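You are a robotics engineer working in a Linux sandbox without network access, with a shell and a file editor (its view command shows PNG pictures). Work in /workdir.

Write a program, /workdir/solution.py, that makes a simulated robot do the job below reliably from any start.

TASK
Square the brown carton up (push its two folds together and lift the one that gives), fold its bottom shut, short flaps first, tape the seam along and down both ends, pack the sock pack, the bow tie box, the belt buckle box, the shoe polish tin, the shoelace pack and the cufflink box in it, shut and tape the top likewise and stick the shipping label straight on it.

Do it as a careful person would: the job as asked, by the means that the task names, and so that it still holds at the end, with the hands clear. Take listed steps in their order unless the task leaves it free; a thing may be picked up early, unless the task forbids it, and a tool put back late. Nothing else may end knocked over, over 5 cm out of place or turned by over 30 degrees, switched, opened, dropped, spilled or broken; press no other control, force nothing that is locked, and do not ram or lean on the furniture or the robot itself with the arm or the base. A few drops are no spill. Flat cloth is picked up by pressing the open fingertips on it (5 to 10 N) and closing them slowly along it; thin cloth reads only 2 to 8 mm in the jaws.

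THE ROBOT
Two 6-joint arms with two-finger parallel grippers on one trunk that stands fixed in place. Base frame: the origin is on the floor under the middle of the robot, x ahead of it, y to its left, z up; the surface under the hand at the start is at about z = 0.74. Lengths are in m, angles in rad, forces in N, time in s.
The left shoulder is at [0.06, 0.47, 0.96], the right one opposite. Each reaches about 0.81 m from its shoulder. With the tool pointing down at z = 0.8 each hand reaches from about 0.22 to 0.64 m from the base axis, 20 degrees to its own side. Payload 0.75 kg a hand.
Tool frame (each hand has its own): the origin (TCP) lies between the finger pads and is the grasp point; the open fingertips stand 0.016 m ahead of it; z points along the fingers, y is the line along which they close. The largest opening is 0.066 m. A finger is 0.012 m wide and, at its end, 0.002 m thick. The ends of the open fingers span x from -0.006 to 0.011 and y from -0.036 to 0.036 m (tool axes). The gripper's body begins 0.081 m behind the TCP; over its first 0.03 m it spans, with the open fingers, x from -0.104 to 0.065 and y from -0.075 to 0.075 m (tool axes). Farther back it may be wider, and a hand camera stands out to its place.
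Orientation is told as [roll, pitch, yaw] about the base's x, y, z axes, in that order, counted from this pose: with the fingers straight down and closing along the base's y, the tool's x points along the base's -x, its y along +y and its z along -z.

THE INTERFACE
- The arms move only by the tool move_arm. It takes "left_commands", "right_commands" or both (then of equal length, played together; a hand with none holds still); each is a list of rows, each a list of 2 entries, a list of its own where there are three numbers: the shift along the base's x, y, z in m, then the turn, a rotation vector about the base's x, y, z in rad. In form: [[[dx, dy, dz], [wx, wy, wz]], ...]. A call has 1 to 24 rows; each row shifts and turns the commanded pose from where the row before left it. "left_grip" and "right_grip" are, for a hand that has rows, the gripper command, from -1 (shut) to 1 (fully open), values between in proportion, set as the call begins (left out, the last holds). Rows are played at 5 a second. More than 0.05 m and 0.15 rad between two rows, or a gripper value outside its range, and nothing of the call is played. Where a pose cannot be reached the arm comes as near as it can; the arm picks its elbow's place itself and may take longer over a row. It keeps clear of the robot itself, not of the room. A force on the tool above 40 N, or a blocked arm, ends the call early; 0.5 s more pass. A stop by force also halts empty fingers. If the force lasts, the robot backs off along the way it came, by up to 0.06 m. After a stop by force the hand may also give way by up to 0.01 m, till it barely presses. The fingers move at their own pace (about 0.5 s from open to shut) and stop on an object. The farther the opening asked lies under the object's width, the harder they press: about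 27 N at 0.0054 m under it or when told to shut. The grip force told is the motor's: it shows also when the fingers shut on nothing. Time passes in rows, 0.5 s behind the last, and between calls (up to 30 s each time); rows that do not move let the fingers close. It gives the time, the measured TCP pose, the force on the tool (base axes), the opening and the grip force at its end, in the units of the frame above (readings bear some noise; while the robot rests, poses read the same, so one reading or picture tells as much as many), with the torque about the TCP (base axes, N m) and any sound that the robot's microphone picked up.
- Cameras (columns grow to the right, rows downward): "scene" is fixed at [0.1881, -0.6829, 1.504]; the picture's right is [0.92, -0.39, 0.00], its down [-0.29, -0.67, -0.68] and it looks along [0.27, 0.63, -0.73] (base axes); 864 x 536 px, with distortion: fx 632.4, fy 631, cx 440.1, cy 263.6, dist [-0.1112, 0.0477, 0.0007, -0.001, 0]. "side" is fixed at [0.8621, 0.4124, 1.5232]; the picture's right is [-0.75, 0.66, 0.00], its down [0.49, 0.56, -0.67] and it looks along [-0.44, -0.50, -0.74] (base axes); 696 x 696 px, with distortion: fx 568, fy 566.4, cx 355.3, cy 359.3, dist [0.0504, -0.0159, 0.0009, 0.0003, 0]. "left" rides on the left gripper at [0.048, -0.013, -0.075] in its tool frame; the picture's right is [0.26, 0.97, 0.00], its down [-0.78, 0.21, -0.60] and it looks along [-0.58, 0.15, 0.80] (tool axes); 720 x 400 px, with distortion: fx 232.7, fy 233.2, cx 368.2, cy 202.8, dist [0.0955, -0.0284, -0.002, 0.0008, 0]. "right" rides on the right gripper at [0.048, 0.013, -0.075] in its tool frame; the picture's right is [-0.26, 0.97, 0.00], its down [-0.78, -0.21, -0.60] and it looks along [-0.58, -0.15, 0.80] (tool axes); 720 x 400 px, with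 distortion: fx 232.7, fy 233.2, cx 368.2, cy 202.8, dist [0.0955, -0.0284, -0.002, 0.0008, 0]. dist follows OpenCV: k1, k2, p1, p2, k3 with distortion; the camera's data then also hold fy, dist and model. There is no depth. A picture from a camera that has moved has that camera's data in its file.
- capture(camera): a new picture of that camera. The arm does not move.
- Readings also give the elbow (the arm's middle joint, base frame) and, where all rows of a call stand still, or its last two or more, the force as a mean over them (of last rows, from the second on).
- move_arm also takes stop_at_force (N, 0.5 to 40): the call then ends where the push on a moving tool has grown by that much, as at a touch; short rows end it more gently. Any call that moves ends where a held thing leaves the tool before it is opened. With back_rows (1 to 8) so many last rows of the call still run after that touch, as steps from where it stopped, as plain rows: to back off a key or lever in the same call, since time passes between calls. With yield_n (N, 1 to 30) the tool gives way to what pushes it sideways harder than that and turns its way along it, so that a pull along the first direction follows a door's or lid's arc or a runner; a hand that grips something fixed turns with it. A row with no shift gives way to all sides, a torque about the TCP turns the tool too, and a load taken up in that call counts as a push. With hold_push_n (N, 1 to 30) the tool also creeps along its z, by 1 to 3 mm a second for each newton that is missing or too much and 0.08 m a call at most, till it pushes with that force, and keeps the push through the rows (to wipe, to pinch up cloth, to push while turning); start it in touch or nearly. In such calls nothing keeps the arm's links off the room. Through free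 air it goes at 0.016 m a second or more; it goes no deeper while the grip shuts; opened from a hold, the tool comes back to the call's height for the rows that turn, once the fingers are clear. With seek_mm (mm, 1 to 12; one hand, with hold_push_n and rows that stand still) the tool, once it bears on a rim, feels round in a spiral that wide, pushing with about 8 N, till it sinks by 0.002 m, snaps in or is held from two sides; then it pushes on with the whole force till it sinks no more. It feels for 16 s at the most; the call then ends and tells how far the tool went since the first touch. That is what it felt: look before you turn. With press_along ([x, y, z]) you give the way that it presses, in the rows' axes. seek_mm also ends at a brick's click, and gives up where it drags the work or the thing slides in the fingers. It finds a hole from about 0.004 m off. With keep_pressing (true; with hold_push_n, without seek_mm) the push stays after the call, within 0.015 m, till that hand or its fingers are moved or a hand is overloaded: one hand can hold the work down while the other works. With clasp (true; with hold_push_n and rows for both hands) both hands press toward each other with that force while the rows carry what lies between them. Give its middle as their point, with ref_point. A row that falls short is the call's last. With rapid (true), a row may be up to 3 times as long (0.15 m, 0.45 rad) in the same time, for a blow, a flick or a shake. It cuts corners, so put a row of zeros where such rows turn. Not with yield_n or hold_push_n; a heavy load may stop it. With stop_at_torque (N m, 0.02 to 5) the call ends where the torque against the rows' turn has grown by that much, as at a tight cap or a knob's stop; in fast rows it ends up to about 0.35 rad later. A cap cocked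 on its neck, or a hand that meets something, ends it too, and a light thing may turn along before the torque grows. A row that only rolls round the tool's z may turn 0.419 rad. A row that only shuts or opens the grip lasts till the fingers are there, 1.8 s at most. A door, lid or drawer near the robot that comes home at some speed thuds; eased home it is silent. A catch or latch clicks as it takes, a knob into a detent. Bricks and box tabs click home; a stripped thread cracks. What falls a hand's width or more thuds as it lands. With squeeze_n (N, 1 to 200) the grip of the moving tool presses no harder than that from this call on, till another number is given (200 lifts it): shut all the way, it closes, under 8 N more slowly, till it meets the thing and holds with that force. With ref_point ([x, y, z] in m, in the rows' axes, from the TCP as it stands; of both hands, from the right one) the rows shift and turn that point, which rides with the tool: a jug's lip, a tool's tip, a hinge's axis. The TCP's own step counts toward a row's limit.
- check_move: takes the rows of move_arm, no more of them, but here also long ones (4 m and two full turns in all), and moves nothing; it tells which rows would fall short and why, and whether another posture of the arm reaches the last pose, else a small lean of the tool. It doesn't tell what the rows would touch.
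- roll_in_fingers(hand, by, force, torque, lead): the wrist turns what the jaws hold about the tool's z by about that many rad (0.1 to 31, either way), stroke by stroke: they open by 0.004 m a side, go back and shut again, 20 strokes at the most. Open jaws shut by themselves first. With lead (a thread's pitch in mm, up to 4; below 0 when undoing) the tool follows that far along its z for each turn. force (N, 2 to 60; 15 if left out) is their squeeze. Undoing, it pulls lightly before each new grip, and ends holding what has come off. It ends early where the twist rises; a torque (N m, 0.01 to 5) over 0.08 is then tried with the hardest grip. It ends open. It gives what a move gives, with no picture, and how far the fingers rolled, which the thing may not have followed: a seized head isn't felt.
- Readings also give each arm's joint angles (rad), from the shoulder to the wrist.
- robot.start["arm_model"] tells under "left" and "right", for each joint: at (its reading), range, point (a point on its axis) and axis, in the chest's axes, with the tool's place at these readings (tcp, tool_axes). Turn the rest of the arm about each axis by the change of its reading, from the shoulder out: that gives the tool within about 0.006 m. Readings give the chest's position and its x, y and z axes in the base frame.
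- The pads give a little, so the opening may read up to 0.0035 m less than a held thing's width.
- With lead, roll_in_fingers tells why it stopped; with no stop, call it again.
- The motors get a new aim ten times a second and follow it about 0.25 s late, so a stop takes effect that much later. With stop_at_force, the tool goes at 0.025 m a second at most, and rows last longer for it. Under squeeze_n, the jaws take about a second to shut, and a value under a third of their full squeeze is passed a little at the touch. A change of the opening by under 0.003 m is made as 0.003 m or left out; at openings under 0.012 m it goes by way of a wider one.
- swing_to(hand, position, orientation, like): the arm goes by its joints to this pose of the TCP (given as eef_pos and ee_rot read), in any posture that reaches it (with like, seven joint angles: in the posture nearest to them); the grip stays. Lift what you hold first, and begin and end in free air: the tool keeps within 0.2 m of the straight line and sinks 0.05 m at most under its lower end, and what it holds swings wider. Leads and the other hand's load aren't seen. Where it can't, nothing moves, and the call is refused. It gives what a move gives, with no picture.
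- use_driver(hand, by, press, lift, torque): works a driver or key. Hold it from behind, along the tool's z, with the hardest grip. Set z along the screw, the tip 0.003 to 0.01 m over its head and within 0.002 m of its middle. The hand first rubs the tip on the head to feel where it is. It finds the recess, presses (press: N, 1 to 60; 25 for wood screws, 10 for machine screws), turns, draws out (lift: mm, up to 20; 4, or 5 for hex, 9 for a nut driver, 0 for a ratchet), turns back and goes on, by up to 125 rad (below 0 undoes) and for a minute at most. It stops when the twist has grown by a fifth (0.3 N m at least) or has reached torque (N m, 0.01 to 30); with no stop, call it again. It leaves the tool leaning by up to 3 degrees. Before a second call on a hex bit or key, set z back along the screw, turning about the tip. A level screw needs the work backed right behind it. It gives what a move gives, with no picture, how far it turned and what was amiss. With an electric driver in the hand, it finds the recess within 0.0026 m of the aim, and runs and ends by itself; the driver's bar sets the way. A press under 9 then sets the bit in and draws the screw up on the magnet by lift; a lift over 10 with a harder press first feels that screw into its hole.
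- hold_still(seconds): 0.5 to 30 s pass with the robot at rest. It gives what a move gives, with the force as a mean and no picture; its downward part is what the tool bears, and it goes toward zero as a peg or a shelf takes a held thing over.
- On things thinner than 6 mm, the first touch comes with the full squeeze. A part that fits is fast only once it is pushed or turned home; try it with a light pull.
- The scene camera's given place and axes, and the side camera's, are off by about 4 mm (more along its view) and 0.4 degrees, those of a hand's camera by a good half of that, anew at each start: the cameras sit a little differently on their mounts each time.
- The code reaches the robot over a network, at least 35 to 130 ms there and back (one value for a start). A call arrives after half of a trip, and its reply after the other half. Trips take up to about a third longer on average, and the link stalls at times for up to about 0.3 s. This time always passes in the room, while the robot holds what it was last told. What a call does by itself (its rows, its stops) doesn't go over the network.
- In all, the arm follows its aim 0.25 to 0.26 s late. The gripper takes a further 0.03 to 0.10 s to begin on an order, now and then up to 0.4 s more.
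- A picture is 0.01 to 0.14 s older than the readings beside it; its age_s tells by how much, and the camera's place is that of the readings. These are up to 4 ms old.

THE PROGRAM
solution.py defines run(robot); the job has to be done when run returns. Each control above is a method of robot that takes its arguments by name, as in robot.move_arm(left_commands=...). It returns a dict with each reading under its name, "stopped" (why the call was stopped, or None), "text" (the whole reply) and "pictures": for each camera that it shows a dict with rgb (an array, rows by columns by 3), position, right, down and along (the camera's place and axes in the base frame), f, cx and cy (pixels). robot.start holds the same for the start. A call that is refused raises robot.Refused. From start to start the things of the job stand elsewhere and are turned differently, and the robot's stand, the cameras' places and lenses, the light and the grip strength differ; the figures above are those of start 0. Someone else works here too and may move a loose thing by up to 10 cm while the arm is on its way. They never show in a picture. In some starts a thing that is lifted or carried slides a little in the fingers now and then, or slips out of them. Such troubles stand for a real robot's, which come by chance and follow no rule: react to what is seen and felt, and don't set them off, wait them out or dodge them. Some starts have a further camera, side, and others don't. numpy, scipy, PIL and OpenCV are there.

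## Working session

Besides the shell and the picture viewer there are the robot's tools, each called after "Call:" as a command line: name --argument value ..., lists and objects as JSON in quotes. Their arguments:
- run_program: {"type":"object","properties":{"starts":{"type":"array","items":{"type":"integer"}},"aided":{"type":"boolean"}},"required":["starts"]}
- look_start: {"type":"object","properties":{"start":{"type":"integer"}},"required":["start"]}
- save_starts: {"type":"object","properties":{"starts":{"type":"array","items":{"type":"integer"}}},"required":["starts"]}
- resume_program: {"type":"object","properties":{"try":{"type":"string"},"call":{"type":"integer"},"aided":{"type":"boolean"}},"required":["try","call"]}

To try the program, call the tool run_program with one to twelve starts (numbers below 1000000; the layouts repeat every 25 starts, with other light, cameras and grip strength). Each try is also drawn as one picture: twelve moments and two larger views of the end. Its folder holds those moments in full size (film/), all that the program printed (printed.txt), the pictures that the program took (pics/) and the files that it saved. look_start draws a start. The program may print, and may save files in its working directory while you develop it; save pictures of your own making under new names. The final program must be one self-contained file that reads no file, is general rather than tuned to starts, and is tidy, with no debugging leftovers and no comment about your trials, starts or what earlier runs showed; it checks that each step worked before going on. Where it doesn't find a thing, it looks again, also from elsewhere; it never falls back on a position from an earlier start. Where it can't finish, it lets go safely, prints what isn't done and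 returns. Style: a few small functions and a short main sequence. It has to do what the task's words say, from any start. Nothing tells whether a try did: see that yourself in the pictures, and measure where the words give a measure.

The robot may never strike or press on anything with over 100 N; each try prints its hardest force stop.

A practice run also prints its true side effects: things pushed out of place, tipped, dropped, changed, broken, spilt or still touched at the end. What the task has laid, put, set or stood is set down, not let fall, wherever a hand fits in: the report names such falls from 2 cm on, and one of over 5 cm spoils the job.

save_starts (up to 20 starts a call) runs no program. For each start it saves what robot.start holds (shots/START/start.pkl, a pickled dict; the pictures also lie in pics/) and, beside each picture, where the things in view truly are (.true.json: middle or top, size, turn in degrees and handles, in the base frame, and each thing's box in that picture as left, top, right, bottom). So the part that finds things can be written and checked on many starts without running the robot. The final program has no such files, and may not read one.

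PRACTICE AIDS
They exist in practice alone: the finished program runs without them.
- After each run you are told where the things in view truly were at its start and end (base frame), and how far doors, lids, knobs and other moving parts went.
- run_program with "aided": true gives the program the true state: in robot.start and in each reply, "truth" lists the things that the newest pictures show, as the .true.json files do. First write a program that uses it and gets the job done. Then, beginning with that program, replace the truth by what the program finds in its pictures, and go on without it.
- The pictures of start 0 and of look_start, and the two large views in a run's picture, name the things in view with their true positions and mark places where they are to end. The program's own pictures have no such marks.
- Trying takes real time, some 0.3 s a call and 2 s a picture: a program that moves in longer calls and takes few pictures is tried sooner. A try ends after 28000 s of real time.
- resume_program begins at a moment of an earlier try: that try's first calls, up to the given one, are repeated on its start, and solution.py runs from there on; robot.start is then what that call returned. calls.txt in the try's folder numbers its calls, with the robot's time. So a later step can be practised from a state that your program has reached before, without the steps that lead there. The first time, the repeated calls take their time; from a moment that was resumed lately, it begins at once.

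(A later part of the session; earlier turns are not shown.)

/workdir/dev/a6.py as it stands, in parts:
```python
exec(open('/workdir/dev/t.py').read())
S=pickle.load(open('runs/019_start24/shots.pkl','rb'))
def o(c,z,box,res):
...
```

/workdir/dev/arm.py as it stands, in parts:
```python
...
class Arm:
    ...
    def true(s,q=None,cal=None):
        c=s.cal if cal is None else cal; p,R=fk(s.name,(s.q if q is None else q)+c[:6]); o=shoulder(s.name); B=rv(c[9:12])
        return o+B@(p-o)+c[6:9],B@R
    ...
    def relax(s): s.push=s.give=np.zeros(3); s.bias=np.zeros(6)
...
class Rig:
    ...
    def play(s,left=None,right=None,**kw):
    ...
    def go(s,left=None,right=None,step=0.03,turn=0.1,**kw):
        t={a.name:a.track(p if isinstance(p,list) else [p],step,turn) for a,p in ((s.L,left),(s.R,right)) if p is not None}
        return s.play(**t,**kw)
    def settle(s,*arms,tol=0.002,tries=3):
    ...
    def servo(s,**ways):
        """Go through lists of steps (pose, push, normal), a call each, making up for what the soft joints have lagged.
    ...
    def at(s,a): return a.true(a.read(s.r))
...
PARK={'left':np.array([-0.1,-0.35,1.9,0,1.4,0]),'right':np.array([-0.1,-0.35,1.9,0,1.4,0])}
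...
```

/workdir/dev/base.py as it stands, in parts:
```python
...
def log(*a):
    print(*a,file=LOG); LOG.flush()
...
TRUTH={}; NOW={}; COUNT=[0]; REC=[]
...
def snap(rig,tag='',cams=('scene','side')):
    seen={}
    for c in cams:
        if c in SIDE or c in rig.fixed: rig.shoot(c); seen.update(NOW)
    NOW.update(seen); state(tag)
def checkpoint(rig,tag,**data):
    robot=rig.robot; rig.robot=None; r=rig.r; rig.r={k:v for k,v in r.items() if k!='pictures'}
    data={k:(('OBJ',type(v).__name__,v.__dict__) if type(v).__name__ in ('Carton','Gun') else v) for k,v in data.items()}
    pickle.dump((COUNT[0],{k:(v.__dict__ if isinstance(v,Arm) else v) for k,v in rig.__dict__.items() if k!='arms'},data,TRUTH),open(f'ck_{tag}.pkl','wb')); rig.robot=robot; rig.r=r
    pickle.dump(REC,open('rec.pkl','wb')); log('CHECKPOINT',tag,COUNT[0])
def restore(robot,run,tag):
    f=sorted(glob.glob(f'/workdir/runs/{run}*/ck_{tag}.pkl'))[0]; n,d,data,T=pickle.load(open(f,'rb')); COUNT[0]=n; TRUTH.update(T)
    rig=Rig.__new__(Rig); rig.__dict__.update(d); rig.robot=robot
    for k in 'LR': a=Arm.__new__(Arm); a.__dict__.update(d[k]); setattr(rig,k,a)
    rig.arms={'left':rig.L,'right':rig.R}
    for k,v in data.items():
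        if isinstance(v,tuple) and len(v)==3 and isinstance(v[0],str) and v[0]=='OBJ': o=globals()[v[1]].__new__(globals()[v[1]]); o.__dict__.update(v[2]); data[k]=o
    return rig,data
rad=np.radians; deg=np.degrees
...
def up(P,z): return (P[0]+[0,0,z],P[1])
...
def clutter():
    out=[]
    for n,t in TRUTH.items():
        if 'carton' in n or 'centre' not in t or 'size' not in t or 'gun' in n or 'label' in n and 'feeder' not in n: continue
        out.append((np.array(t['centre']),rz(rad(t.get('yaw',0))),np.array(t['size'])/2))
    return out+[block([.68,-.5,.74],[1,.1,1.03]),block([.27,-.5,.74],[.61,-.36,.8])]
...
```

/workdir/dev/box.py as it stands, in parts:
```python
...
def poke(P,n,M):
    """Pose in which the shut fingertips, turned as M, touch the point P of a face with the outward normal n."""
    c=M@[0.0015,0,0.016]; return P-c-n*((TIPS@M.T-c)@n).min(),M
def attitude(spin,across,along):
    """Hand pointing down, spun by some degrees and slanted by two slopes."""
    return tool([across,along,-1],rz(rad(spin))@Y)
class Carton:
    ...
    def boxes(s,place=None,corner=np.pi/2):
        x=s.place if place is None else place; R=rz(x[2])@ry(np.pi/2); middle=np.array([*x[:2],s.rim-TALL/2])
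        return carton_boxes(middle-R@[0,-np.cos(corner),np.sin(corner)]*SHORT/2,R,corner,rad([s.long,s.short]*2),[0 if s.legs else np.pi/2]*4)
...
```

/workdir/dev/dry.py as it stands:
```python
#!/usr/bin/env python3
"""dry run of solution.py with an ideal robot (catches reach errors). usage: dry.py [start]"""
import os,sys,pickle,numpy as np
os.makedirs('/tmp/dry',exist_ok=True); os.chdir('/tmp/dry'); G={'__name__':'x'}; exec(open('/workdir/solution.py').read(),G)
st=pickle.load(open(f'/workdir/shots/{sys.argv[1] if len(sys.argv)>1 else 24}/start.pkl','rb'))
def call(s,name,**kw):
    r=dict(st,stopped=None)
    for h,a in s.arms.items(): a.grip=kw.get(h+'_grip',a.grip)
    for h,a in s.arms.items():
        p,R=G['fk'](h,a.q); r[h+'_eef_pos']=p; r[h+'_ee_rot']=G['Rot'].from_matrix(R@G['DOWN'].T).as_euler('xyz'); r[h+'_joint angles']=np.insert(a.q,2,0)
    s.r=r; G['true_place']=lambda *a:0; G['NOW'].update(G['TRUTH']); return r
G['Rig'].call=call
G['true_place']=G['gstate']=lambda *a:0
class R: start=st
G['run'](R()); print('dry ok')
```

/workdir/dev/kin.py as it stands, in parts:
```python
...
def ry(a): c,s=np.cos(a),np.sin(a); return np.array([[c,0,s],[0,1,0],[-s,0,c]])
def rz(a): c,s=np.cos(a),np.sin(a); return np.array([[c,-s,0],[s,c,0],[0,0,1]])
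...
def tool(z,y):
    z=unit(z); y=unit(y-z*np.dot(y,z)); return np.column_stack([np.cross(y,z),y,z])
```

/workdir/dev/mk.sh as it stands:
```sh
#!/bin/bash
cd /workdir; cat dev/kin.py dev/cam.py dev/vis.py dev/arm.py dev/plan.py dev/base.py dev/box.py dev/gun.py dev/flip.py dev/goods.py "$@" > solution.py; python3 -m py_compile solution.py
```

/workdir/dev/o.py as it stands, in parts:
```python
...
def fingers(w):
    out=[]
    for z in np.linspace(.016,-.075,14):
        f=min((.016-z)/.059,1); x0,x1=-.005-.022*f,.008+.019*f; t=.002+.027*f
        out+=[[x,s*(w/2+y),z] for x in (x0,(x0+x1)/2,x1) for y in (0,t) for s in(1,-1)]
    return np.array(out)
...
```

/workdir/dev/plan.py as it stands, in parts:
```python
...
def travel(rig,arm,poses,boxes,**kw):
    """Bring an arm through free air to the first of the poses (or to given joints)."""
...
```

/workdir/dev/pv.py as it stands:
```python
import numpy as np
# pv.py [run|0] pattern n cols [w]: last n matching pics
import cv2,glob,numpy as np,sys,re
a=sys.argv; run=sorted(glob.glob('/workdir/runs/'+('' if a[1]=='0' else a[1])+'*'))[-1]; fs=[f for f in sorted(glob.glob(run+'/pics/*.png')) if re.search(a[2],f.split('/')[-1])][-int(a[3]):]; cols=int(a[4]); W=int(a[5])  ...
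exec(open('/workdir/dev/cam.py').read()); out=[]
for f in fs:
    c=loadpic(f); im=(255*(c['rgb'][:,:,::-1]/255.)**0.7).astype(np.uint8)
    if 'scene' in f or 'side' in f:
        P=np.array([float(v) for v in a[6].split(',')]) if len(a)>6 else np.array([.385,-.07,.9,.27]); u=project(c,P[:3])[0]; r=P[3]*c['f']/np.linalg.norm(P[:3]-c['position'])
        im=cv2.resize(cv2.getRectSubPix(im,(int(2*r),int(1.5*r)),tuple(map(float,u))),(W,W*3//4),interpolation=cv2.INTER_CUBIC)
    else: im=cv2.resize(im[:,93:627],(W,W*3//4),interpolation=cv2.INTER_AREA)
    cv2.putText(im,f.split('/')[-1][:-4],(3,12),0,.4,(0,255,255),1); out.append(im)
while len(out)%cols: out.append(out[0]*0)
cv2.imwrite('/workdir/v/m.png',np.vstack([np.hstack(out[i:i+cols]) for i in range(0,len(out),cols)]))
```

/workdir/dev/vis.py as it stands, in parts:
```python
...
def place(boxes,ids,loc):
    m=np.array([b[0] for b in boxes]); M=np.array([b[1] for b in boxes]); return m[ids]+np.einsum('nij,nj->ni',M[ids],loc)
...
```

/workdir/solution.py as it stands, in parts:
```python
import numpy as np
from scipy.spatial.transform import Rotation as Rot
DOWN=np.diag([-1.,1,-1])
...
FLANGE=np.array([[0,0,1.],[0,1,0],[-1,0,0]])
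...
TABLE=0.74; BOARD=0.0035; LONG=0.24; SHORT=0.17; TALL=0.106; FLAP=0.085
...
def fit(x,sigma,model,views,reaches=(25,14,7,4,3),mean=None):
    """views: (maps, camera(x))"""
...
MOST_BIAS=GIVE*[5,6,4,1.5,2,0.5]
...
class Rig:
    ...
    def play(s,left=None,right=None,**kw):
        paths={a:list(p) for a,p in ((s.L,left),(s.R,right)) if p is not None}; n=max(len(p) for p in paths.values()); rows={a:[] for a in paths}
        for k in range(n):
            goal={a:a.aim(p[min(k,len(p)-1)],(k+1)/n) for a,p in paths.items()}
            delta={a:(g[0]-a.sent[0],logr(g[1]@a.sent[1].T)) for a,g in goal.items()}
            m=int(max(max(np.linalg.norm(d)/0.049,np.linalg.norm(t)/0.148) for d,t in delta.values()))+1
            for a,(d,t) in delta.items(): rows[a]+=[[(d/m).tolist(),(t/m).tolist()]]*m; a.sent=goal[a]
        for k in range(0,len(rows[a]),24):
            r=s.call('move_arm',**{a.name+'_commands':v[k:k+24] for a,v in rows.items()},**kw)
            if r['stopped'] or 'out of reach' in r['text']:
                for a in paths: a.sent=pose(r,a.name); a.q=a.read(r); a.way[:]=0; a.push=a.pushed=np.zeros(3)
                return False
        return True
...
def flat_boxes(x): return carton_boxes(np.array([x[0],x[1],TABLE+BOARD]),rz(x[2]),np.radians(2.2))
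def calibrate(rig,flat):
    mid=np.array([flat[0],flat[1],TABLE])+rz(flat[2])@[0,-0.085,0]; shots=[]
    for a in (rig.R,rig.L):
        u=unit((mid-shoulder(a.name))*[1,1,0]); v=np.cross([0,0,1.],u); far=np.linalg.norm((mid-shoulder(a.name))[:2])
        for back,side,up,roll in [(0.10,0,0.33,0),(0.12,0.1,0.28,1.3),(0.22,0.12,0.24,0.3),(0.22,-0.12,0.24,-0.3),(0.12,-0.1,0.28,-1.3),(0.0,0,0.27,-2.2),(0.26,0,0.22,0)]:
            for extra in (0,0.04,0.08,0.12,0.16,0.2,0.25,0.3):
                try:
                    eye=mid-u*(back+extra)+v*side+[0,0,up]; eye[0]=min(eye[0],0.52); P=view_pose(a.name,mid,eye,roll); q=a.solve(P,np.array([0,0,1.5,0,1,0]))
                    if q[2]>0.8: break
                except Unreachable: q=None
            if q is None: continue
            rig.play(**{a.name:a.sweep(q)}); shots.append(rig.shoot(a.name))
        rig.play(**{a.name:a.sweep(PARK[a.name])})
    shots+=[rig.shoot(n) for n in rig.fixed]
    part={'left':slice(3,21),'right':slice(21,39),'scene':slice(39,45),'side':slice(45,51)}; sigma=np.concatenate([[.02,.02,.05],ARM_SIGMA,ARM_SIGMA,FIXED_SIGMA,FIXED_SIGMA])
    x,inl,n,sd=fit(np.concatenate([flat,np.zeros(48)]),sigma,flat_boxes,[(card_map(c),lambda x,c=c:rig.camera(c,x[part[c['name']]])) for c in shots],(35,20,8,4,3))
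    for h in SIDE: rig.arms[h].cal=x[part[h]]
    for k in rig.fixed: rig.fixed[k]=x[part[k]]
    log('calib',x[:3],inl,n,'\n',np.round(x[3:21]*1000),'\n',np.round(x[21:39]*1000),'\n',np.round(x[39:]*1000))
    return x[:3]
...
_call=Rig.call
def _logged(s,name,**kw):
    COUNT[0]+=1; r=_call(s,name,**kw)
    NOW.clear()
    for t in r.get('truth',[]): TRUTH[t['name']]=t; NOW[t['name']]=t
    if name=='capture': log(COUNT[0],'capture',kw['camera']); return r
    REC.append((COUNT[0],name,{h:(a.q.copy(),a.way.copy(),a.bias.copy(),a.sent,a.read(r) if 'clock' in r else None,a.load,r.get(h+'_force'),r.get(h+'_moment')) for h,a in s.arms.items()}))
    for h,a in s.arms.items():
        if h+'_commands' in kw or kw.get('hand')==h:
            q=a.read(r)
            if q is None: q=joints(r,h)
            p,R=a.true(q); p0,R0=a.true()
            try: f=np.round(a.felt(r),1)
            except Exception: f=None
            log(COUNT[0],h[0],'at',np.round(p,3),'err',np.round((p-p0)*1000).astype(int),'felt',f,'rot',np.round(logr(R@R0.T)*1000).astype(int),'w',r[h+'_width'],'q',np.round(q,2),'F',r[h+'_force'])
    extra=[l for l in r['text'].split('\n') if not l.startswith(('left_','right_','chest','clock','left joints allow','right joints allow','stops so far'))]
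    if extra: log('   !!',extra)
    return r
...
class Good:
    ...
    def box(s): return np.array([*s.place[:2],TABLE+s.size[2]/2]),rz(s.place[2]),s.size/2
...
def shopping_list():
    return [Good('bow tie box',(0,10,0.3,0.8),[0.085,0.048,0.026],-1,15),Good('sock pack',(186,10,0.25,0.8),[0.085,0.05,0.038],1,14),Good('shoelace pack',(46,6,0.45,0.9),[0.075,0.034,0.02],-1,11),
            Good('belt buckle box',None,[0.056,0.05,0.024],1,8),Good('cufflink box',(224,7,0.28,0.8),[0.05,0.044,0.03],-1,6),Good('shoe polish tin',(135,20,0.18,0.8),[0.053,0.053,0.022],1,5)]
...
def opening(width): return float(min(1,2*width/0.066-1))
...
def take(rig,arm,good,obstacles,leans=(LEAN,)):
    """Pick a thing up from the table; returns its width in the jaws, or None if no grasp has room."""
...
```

View /workdir/v/m.png

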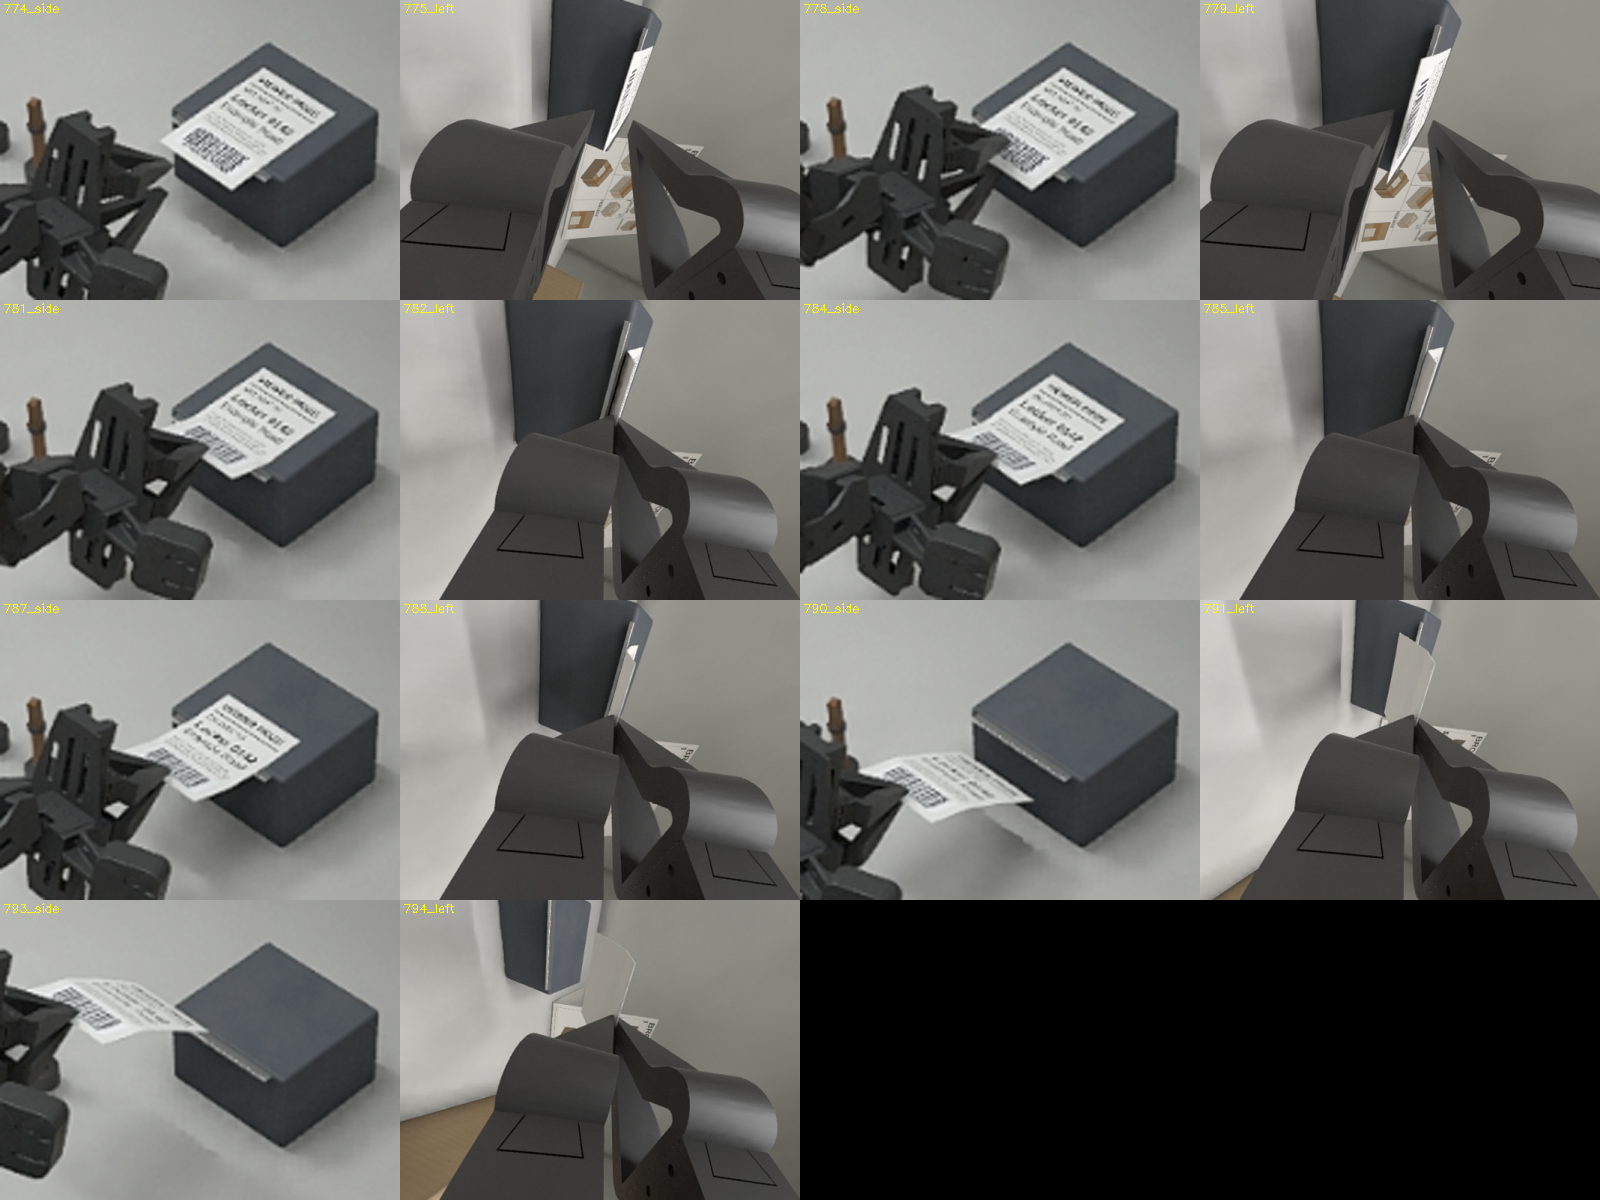

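```bash
cd /workdir; cat > dev/label.py <<'E'
LABEL=np.array([0.114,0.076]); PINCH=0.014; LABEL_SIDE=0.043
def label_hand(box,rise,back=0):
    """The left hand's pose that holds the label's near end while its far end rests in place; rise is the label's slope."""
    free=(LABEL[0]-PINCH)*0.985; M=rz(-np.pi/2)@ry(rad(31))@tool(X,Z)
    tip=np.array([LABEL_SIDE,free*np.cos(rad(rise))-LABEL[0]/2+back,BOARD/2+0.003+free*np.sin(rad(rise))+back*0.3])
    return box.at(tip-M@[0.0015,0,0.016],M)
def rub_pose(box,x,y,height=0): return box.at(*poke(np.array([LABEL_SIDE+x,y,BOARD/2+height]),Z,attitude(-90,0,0.5)))
def lab(rig,box,tag):
    snap(rig,tag,['side','scene']); t=NOW.get('shipping label')
    if t: log('## label',tag,np.round((np.array(t['centre'])-box.at(0*Z)[0])@rz(box.place[2])*1000),t['yaw'],t['tilt'],t['foot_top_z'])
def stick_label(rig,box,obstacles):
    L,R=rig.L,rig.R; way=[up(label_hand(box,42),0.03)]+[label_hand(box,a) for a in (42,32,22,12,6,2)]
    travel(rig,L,way,obstacles); rig.settle(L); lab(rig,box,'above')
    for P in way[1:]: rig.servo(left=[(P,0*Z)]); lab(rig,box,'down')
    travel(rig,R,[rub_pose(box,0,-0.04,0.04),rub_pose(box,0,-0.04),rub_pose(box,0,0.05)],obstacles,right_grip=-1)
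    rig.servo(right=[(rub_pose(box,0,-0.04,h),0*Z) for h in (0.02,0.005)]); rig.servo(right=[(rub_pose(box,0,y),-5*Z,Z) for y in (-0.04,-0.04,-0.02,0)]); lab(rig,box,'held')
    rig.play(left=[L.q]*3,left_grip=-0.75); lab(rig,box,'opened'); L.relax(); L.held=Arm.held
    for b in (0.01,0.025,0.06): rig.go(left=label_hand(box,2,b),step=0.005); lab(rig,box,'out')
    rig.go(left=up(L.true(),0.05)); travel(rig,L,PARK['left'],obstacles)
    rig.servo(right=[(rub_pose(box,0,y),-5*Z,Z) for y in (0.018,0.035,0.053)]); R.relax(); rig.go(right=rub_pose(box,0,0.053,0.04)); lab(rig,box,'rubbed')
E
cat > dev/f7.py <<'E'
def run(robot):
    rig,d=restore(robot,'063','label'); L,R=rig.L,rig.R; box=d['box']
    for g in shopping_list(): TRUTH.pop(g.name,0)
    obs=clutter()+box.boxes(); L.held=np.array([[0,-0.008,0.05,0.04],[0,-0.02,0.09,0.04]])
    stick_label(rig,box,obs); travel(rig,R,PARK['right'],obs); lab(rig,box,'end'); checkpoint(rig,'end',box=box)
E
dev/mk.sh dev/label.py dev/f7.py; python3 dev/dry.py
```

```text
Traceback (most recent call last):
  File "/workdir/dev/dry.py", line 15, in <module>
    G['run'](R()); print('dry ok')
    ~~~~~~~~^^^^^
  File "<string>", line 725, in run
  File "<string>", line 715, in stick_label
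  File "<string>", line 362, in travel
  File "<string>", line 358, in posture
  File "<string>", line 352, in posture
  File "<string>", line 161, in solve
x.Unreachable: right [ 0.4497 -0.0634  0.9073] [ 0.6788  1.0237  0.4725 -2.7487 -1.7813 -1.8119]
```

```bash
cd /workdir; sed -i 's/attitude(-90,0,0.5)))/attitude(0,0.55,0.15)))/' dev/label.py; dev/mk.sh dev/label.py dev/f7.py; python3 dev/dry.py
```

```text
dry ok
```

Call:
resume_program --try "063_start24" --call 724 --aided true

```text
start 24: the program ran to its end; ended at 1018 s after 59 calls; force stops 0; side effects: none; picture: runs/064_start24/film.png
truly, at the start (base frame, m): brown carton middle [0.43, -0.035, 0.742], turned -90.0 degrees; sock pack middle [0.289, 0.184, 0.759], turned 62.0 degrees; brown carton inside top [0.383, -0.035, 0.828], turned -90.0 degrees; bow tie box middle [0.507, 0.162, 0.753], turned 92.0 degrees; belt buckle box middle [0.39, 0.277, 0.752], turned -87.0 degrees; shoe polish tin middle [0.467, 0.264, 0.751], turned 97.0 degrees; shoelace pack middle [0.601, 0.116, 0.75], turned -1.0 degrees; cufflink box middle [0.305, 0.275, 0.755], turned -95.0 degrees; shipping label middle [0.59, 0.225, 0.815], turned -90.0 degrees; small sail middle [0.355, 0.381, 0.779], turned -90.0 degrees; small sail middle [0.355, 0.436, 0.779], turned -90.0 degrees; topmast middle [0.49, 0.355, 0.783], turned -70.0 degrees; brown carton front bottom flap middle [0.334, -0.035, 0.742], turned to 0.0 degrees (shut 90.0, open 0.0); brown carton back bottom flap middle [0.334, -0.205, 0.752], turned to 0.0 degrees (shut 90.0, open 0.0); brown carton left bottom flap middle [0.338, 0.0, 0.749], turned to 0.0 degrees (shut 90.0, open 0.0); brown carton back wall middle [0.43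, -0.205, 0.752], turned to 178.0 degrees (shut 90.0, open 0.0)
truly, at the end (base frame, m): brown carton middle [0.404, 0.023, 0.795], turned -32.0 degrees; shipping label middle [0.377, -0.015, 0.85], turned -122.0 degrees; small sail middle [0.355, 0.491, 0.779], turned -90.0 degrees; small sail middle [0.355, 0.436, 0.779], turned -90.0 degrees; small sail middle [0.355, 0.381, 0.779], turned -90.0 degrees; sail stand middle [0.355, 0.435, 0.77], turned -90.0 degrees; blue tape gun middle [0.451, -0.438, 0.769], turned 9.0 degrees; topmast middle [0.49, 0.475, 0.783], turned -90.0 degrees; topmast middle [0.49, 0.415, 0.783], turned -80.0 degrees; model cannon middle [0.306, 0.632, 0.751], turned -115.0 degrees; topmast middle [0.49, 0.355, 0.783], turned -70.0 degrees; lifeboat middle [0.305, 0.765, 0.748], turned -100.0 degrees; ship hull middle [0.5, 0.745, 0.791], turned -90.0 degrees
truly, parts that move: brown carton front bottom flap turns from 90 (shut) to 0 (open) degrees: 0 at the start, 0 to 90 on the way, 90 at the end; brown carton back bottom flap turns from 90 (shut) to 0 (open) degrees: 0 at the start, 0 to 0 on the way, 0 at the end; brown carton left bottom flap turns from 90 (shut) to 0 (open) degrees: 0 at the start, 0 to 0 on the way, 0 at the end; brown carton back wall turns from 90 (shut) to 0 (open) degrees: 178 at the start, 90 to 178 on the way, 90 at the end; brown carton front top flap turns from 90 (shut) to 0 (open) degrees: 90.6 at the start, 90.6 to 90.6 on the way, 90.6 at the end; brown carton left top flap turns from 90 (shut) to 0 (open) degrees: 95.9 at the start, 95.8 to 95.9 on the way, 95.8 at the end; brown carton left wall turns from 90 (shut) to 0 (open) degrees: 90 at the start, 90 to 90 on the way, 90 at the end;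 brown carton right top flap turns from 90 (shut) to 0 (open) degrees: 95.9 at the start, 95.2 to 95.9 on the way, 95.2 at the end
```

```bash
cd /workdir; grep -E "## |!!|CHECK" runs/064*/log.txt | cut -c1-90 | tail -32; python3 dev/pv.py 064 'side' 15 5 320 .37,-.03,.87,.17
```

```text
  ## 732 above ([0.434, 0.0, 0.795], -34.0, 90) inside None | wall 90 90 | bot 90 . . . | 
## label above [ 39. -14.  71.] -125.0 44 [0.883, 0.958]
  ## 735 down ([0.434, 0.0, 0.795], -34.0, 90) inside None | wall 90 90 | bot 90 . . . | t
## label down [ 41. -12.  41.] -125.0 45 [0.853, 0.928]
  ## 738 down ([0.434, 0.0, 0.795], -34.0, 90) inside None | wall 90 90 | bot 90 . . . | t
## label down [40. -9. 32.] -124.0 36 [0.849, 0.913]
  ## 741 down ([0.434, 0.0, 0.795], -34.0, 90) inside None | wall 90 90 | bot 90 . . . | t
## label down [42. -4. 24.] -124.0 25 [0.849, 0.898]
  ## 744 down ([0.434, 0.0, 0.795], -34.0, 90) inside None | wall 90 90 | bot 90 . . . | t
## label down [40. -0. 16.] -124.0 15 [0.849, 0.881]
  ## 747 down ([0.434, 0.0, 0.795], -35.0, 90) inside None | wall 90 90 | bot 90 . . . | t
## label down [41.  0. 11.] -125.0 1 [0.849, 0.872]
  ## 750 down ([0.434, 0.0, 0.795], -35.0, 90) inside None | wall 90 90 | bot 90 . . . | t
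## label down [40.  1. 10.] -125.0 1 [0.849, 0.869]
  ## 760 held ([0.434, 0.0, 0.795], -35.0, 90) inside None | wall 90 90 | bot 90 . . . | t
## label held [40.  1. 10.] -125.0 1 [0.849, 0.869]
  ## 763 opened ([0.433, 0.0, 0.795], -35.0, 90) inside None | wall 90 90 | bot 90 . . . |
## label opened [40.  3.  5.] -125.0 1 [0.849, 0.858]
  ## 766 out ([0.433, 0.0, 0.795], -35.0, 90) inside None | wall 90 90 | bot 90 . . . | to
## label out [40.  3.  6.] -125.0 1 [0.849, 0.86]
  ## 769 out ([0.433, 0.0, 0.795], -35.0, 90) inside None | wall 90 90 | bot 90 . . . | to
## label out [41.  4.  1.] -125.0 1 [0.849, 0.851]
  ## 772 out ([0.433, 0.0, 0.795], -35.0, 90) inside None | wall 90 90 | bot 90 . . . | to
## label out [41.  4.  1.] -125.0 1 [0.849, 0.851]
  ## 780 rubbed ([0.404, 0.023, 0.795], -32.0, 90) inside None | wall 90 90 | bot 90 . . .
## label rubbed [42. 39.  1.] -122.0 1 [0.849, 0.851]
  ## 783 end ([0.404, 0.023, 0.795], -32.0, 90) inside None | wall . . | bot . . . . | top
## label end [42. 39.  1.] -122.0 1 [0.849, 0.851]
CHECKPOINT end 783
```

View /workdir/v/m.png

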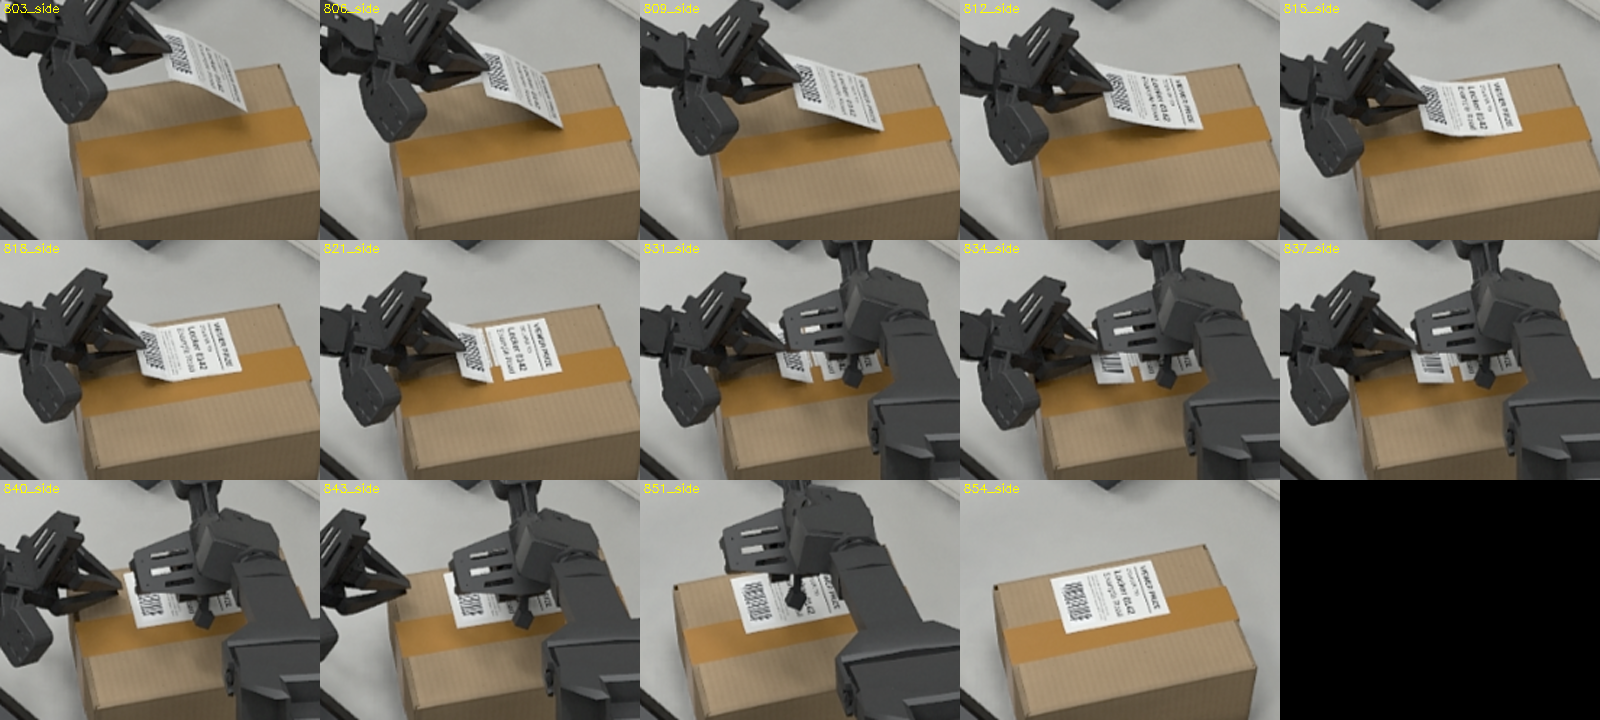

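```bash
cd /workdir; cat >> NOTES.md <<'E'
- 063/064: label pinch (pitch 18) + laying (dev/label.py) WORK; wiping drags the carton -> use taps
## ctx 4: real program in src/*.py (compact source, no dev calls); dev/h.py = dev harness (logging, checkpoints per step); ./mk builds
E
mkdir -p src; cat > src/a_geometry.py <<'E'
"""Set up a folding carton, tape its bottom, pack it, tape its top and label it.

Poses are pairs (position, axes) in the base frame, solids are triples (middle, axes, half sizes), and a place is
x, y and a heading on the table. Both arms and the cameras are first calibrated on the flat carton's outline.
"""
import copy
import cv2
import numpy as np
from scipy import ndimage
from scipy.optimize import least_squares, minimize
from scipy.spatial.transform import Rotation
SECTION='Geometry'
X,Y,Z=np.eye(3); NO_PUSH=np.zeros(3); DOWN=np.diag([-1.,1,-1]); TABLE=0.74; rad=np.radians
CORNERS=np.array([[x,y,z] for x in (-1,1) for y in (-1,1) for z in (-1,1)])
class Trouble(Exception):
    """Something that keeps a step from being done."""
class Unreachable(Trouble):
    """A pose or a way that an arm cannot take."""
def rx(a): c,s=np.cos(a),np.sin(a); return np.array([[1,0,0],[0,c,-s],[0,s,c]])
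def ry(a): c,s=np.cos(a),np.sin(a); return np.array([[c,0,s],[0,1,0],[-s,0,c]])
def rz(a): c,s=np.cos(a),np.sin(a); return np.array([[c,-s,0],[s,c,0],[0,0,1]])
def rv(vector): return Rotation.from_rotvec(vector).as_matrix()
def turn_of(M): return Rotation.from_matrix(M).as_rotvec()
def norm(v): return np.linalg.norm(v,axis=-1)
def unit(v): return np.asarray(v,float)/norm(v)
def ramp(x,zero,one): return np.clip((x-zero)/(one-zero),0,1)
def wrap(angle,period=2*np.pi): return (angle+period/2)%period-period/2
def spot(place,height=0): return np.array([place[0],place[1],TABLE+height])
def tool(z,y):
    """Axes with the given z and a y as near as may be to the given one."""
    z=unit(z); y=unit(y-z*np.dot(y,z)); return np.column_stack([np.cross(y,z),y,z])
def up(pose,height): return pose[0]+Z*height,pose[1]
def block(low,high): return np.add(low,high)/2,np.eye(3),np.subtract(high,low)/2
def corners(solid): return solid[0]+CORNERS*solid[2]@solid[1].T
def stack(solids): return tuple(np.array(part) for part in zip(*solids))
def gaps(spheres,stacked):
    """Distance of each sphere (x, y, z, radius) from each of the stacked solids."""
    middles,axes,halves=stacked; out=np.abs(np.einsum('sbi,bij->sbj',spheres[:,None,:3]-middles,axes))-halves
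    return norm(np.maximum(out,0))+np.minimum(out.max(2),0)-spheres[:,3:]
def footing(solid,others):
    """Distance of a solid's footprint from some upright solids."""
    grid=np.array([[x,y,0] for x in np.linspace(-1,1,5) for y in np.linspace(-1,1,5)]); points=spot(solid[0],0.003)+grid*solid[2]@solid[1].T
    return gaps(np.column_stack([points,np.zeros(len(points))]),stack(others)).min()
E
cat > src/b_arm.py <<'E'
SECTION='The arms'
SIDE={'left':-1,'right':1}; UPPER_ARM=np.array([0.05955,0,0.3]); FOREARM=0.3; WRIST=0.1997; FLANGE=np.array([[0,0,1.],[0,1,0],[-1,0,0]])
LOW=np.array([-3.054,-1.815,0.035,-3.054,-1.833,-3.054]); HIGH=np.array([3.054,1.222,3.107,3.054,2.199,3.054])
PARK=np.array([-0.1,-0.35,1.9,0,1.4,0])
NOTE='How far each joint trails its aim through friction (rad) and gives under load (rad per N m).'
FRICTION=np.array([5.,13,10,5,3,7])*0.001; GIVE=np.array([12.5,6,4,13,7,20])*0.001; MOST_BIAS=GIVE*[5,6,4,1.5,2,0.5]
def shoulder(hand): return np.array([0.06,-0.47*SIDE[hand],0.96])
def chain(hand,q):
    """The tool's pose, and a point on each joint's axis with that axis."""
    side=SIDE[hand]; base=shoulder(hand); A=rz(side*q[0]); B=A@ry(q[1]); C=B@ry(q[2]-np.pi/2); D=C@rx(side*q[3]); E=D@ry(q[4]); F=E@rx(side*q[5])
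    elbow=base+B@UPPER_ARM; wrist=elbow+C[:,0]*FOREARM; axes=[side*A[:,2],A[:,1],B[:,1],side*C[:,0],D[:,1],side*E[:,0]]
    return wrist+F[:,0]*WRIST,F@FLANGE,np.array([base,base,elbow,wrist,wrist,wrist]),np.array(axes)
def inverse(hand,p,M,near):
    """The joints for a tool pose, with the wrist flipped the way that is nearer to `near`."""
    side=SIDE[hand]; wrist=p-M[:,2]*WRIST-shoulder(hand); upper=norm(UPPER_ARM); far=min(norm(wrist),upper+FOREARM-0.0001)
    crook=np.arctan2(UPPER_ARM[0],UPPER_ARM[2]); inner=np.arccos(np.clip((upper**2+far**2-FOREARM**2)/(2*upper*far),-1,1))
    yaw=np.arctan2(wrist[1],wrist[0]); lift=np.arctan2(norm(wrist[:2]),wrist[2])-inner-crook
    elbow=np.pi-np.arccos((upper**2+FOREARM**2-far**2)/(2*upper*FOREARM))+crook
    W=(rz(yaw)@ry(lift+elbow-np.pi/2)).T@M@FLANGE.T; bend=np.arccos(np.clip(W[0,0],-1,1))
    both=[np.array([side*yaw,lift,elbow,side*np.arctan2(k*W[1,0],-k*W[2,0]),k*bend,side*np.arctan2(k*W[0,1],k*W[0,2])]) for k in (1,-1)]
    return min(both,key=lambda q:np.abs(q-near).sum())
def told_pose(reply,hand): return np.array(reply[hand+'_eef_pos']),Rotation.from_euler('xyz',reply[hand+'_ee_rot']).as_matrix()@DOWN
class Arm:
    """One soft arm: where it is meant to be (q), how it is off (errors), and what it holds and pushes with."""
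    def __init__(s,name,reply):
        s.name=name; s.errors=np.zeros(18); s.grip=1; s.halt(reply); s.let_go()
    def read(s,reply): return inverse(s.name,*told_pose(reply,s.name),np.delete(reply[s.name+'_joint angles'],2))
    def halt(s,reply):
        """Take up from wherever the arm has been stopped."""
        s.q=s.read(reply); s.sent=told_pose(reply,s.name); s.in_step=False; s.way=np.zeros(6); s.pushed=NO_PUSH; s.relax()
    def relax(s): s.push=NO_PUSH; s.give=np.zeros(3); s.bias=np.zeros(6)
    def let_go(s): s.held=np.zeros((0,4)); s.lever=np.zeros(3); s.load=np.zeros(3),0
    def pose(s,q=None,errors=None):
        """The tool's true pose; the errors are the joints' offsets and the shoulder's shift and turn."""
        errors=s.errors if errors is None else errors; p,M=chain(s.name,(s.q if q is None else q)+errors[:6])[:2]; base=shoulder(s.name); B=rv(errors[9:12])
        return base+B@(p-base)+errors[6:9],B@M
    def solve(s,pose,near):
        base=shoulder(s.name); B=rv(s.errors[9:12]).T
        q=inverse(s.name,base+B@(pose[0]-s.errors[6:9]-base),B@pose[1],near+s.errors[:6])-s.errors[:6]
        if (q<LOW+0.03).any() or (q>HIGH-0.03).any() or q[2]<0.5: raise Unreachable(f'the {s.name} hand cannot reach {pose[0].round(2)}')
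        return q
    def follow(s,pose,last):
        """Joints for a pose close by; where the wrist is straight they give up a little of its turn."""
        try:
            q=s.solve(pose,last)
            if np.abs(q-last).max()<0.3: return q
        except Unreachable:
            if abs(last[4])>0.3: raise
        q=last
        for _ in range(7):
            p,M=s.pose(q); points,axes=chain(s.name,q+s.errors[:6])[2:]; miss=pose[0]-p; twist=turn_of(pose[1]@M.T)
            J=np.vstack([np.cross(axes,p-points).T*1000,axes.T*60,np.eye(6)*3])
            q=np.clip(q+np.linalg.lstsq(J,np.r_[miss*1000,twist*60,(last-q)*3],rcond=None)[0],LOW+0.03,HIGH-0.03)
        if norm(miss)>0.002 or norm(twist)>0.06: raise Unreachable(f'the {s.name} hand cannot pass {pose[0].round(2)}')
        return q
    def track(s,poses,step=0.03,q=None):
        """Joints along straight lines through the poses."""
        q=s.q if q is None else q; path=[]
        for (p,M),goal in zip([s.pose(q)]+poses,poses):
            shift=goal[0]-p; turn=turn_of(goal[1]@M.T); n=int(max(norm(shift)/step,norm(turn)/0.1))+1
            for k in range(1,n+1): q=s.follow((p+shift*k/n,rv(turn*k/n)@M),q); path.append(q)
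        return path
    def sweep(s,goal): return list(np.linspace(s.q,goal,int(np.abs(goal-s.q).max()/0.1)+2)[1:])
    def aim(s,q,part=1):
        """The pose to command so that the arm comes to q in spite of friction, weight and its push."""
        s.way=np.clip(s.way+(q-s.q)/0.002,-1,1); s.q=q; p,M,points,axes=chain(s.name,q); force=s.pushed*(1-part)+s.push*part
        if part==1: s.pushed=s.push
        def torque(at,force): return np.cross(axes,p+M@at-points)@force
        lead=torque(-0.1*Z,Z)*[0,0.055,0,0.16,0.12,0]+GIVE*(torque(s.load[0],Z*s.load[1])+torque(s.lever,force))
        return chain(s.name,np.clip(q+FRICTION*s.way+s.bias+lead,LOW+0.005,HIGH-0.005))[:2]
class Rig:
    """The robot with both its arms. Moves take each hand's way under that hand's name."""
    def __init__(s,robot):
        s.robot=robot; s.reply=robot.start; s.arms={hand:Arm(hand,s.reply) for hand in SIDE}; s.left,s.right=s.arms.values(); s.scene_errors=np.zeros(6)
    def call(s,name,**arguments):
        s.reply=getattr(s.robot,name)(**arguments); return s.reply
    def other(s,arm): return s.left if arm is s.right else s.right
    def at(s,arm): return arm.pose(arm.read(s.reply))
    def width(s,arm): return s.reply[arm.name+'_width']
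    def wait(s,seconds): s.call('hold_still',seconds=seconds)
    def play(s,**paths):
        """Go through lists of joints; tells whether nothing stopped the arms."""
        n=max(map(len,paths.values())); rows={hand:[] for hand in paths}
        for k in range(n):
            steps={}
            for hand,path in paths.items():
                arm=s.arms[hand]; p,M=arm.aim(path[min(k,len(path)-1)],(k+1)/n); steps[hand]=np.array([p-arm.sent[0],turn_of(M@arm.sent[1].T)]); arm.sent=p,M
            parts=int(max((norm(step)/[0.049,0.148]).max() for step in steps.values()))+1
            for hand,step in steps.items(): rows[hand]+=[(step/parts).tolist()]*parts
        for k in range(0,len(rows[hand]),24):
            reply=s.call('move_arm',**{hand+'_commands':rows[hand][k:k+24] for hand in paths},**{hand+'_grip':s.arms[hand].grip for hand in paths})
            if reply['stopped'] or 'out of reach' in reply['text']:
                for hand in paths: s.arms[hand].halt(reply)
                return False
        return True
    def grip(s,arm,grip):
        """Move the fingers and return their opening."""
        arm.grip=grip; s.play(**{arm.name:[arm.q]*5}); return s.width(arm)
    def go(s,step=0.015,**ways):
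        """Go straight to a pose, or through a list of poses."""
        return s.play(**{hand:s.arms[hand].track(way if isinstance(way,list) else [way],step) for hand,way in ways.items()})
    def settle(s,*arms,within=0.002):
        """Make up for what the resting arms are off."""
        for _ in range(3):
            todo={}
            for arm in arms:
                lag=arm.q-arm.read(s.reply); (p,M),(p_now,M_now)=arm.pose(),s.at(arm); big=np.abs(lag)>0.0015
                if norm(p-p_now)>within or norm(turn_of(M@M_now.T))>5*within:
                    arm.bias+=np.clip(lag,-0.03,0.03)*big; arm.way=np.where(big&(arm.way*lag<0),0.7*np.sign(lag),arm.way); todo[arm.name]=[arm.q]
            if not todo or not s.play(**todo): return
    def servo(s,**ways):
        """Go through lists of steps (pose, push, normal), a call each, making up for what the soft joints have lagged.
        Where a normal is given the hand keeps its push along it and finds its own place."""
        for steps in zip(*ways.values()):
            steps={s.arms[hand]:step for hand,step in zip(ways,steps)}
            for arm,step in steps.items(): arm.push=step[1]
            if not s.go(0.012,**{arm.name:(step[0][0]+arm.give,step[0][1]) for arm,step in steps.items()}): return False
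            for arm,((p,M),_,*normals) in steps.items():
                p_now,M_now=s.at(arm)
                for normal in normals:
                    arm.give=np.clip(arm.give+normal*(normal@(p_now-p-arm.give+(M_now-M)@arm.lever)),-0.02,0.02); arm.q=arm.follow((p+arm.give,M),arm.q)
                lag=arm.q-arm.read(s.reply); arm.bias=np.clip(arm.bias+0.7*lag*(np.abs(lag)>0.0015),-MOST_BIAS,MOST_BIAS)
        return True
    def steer(s,**ways):
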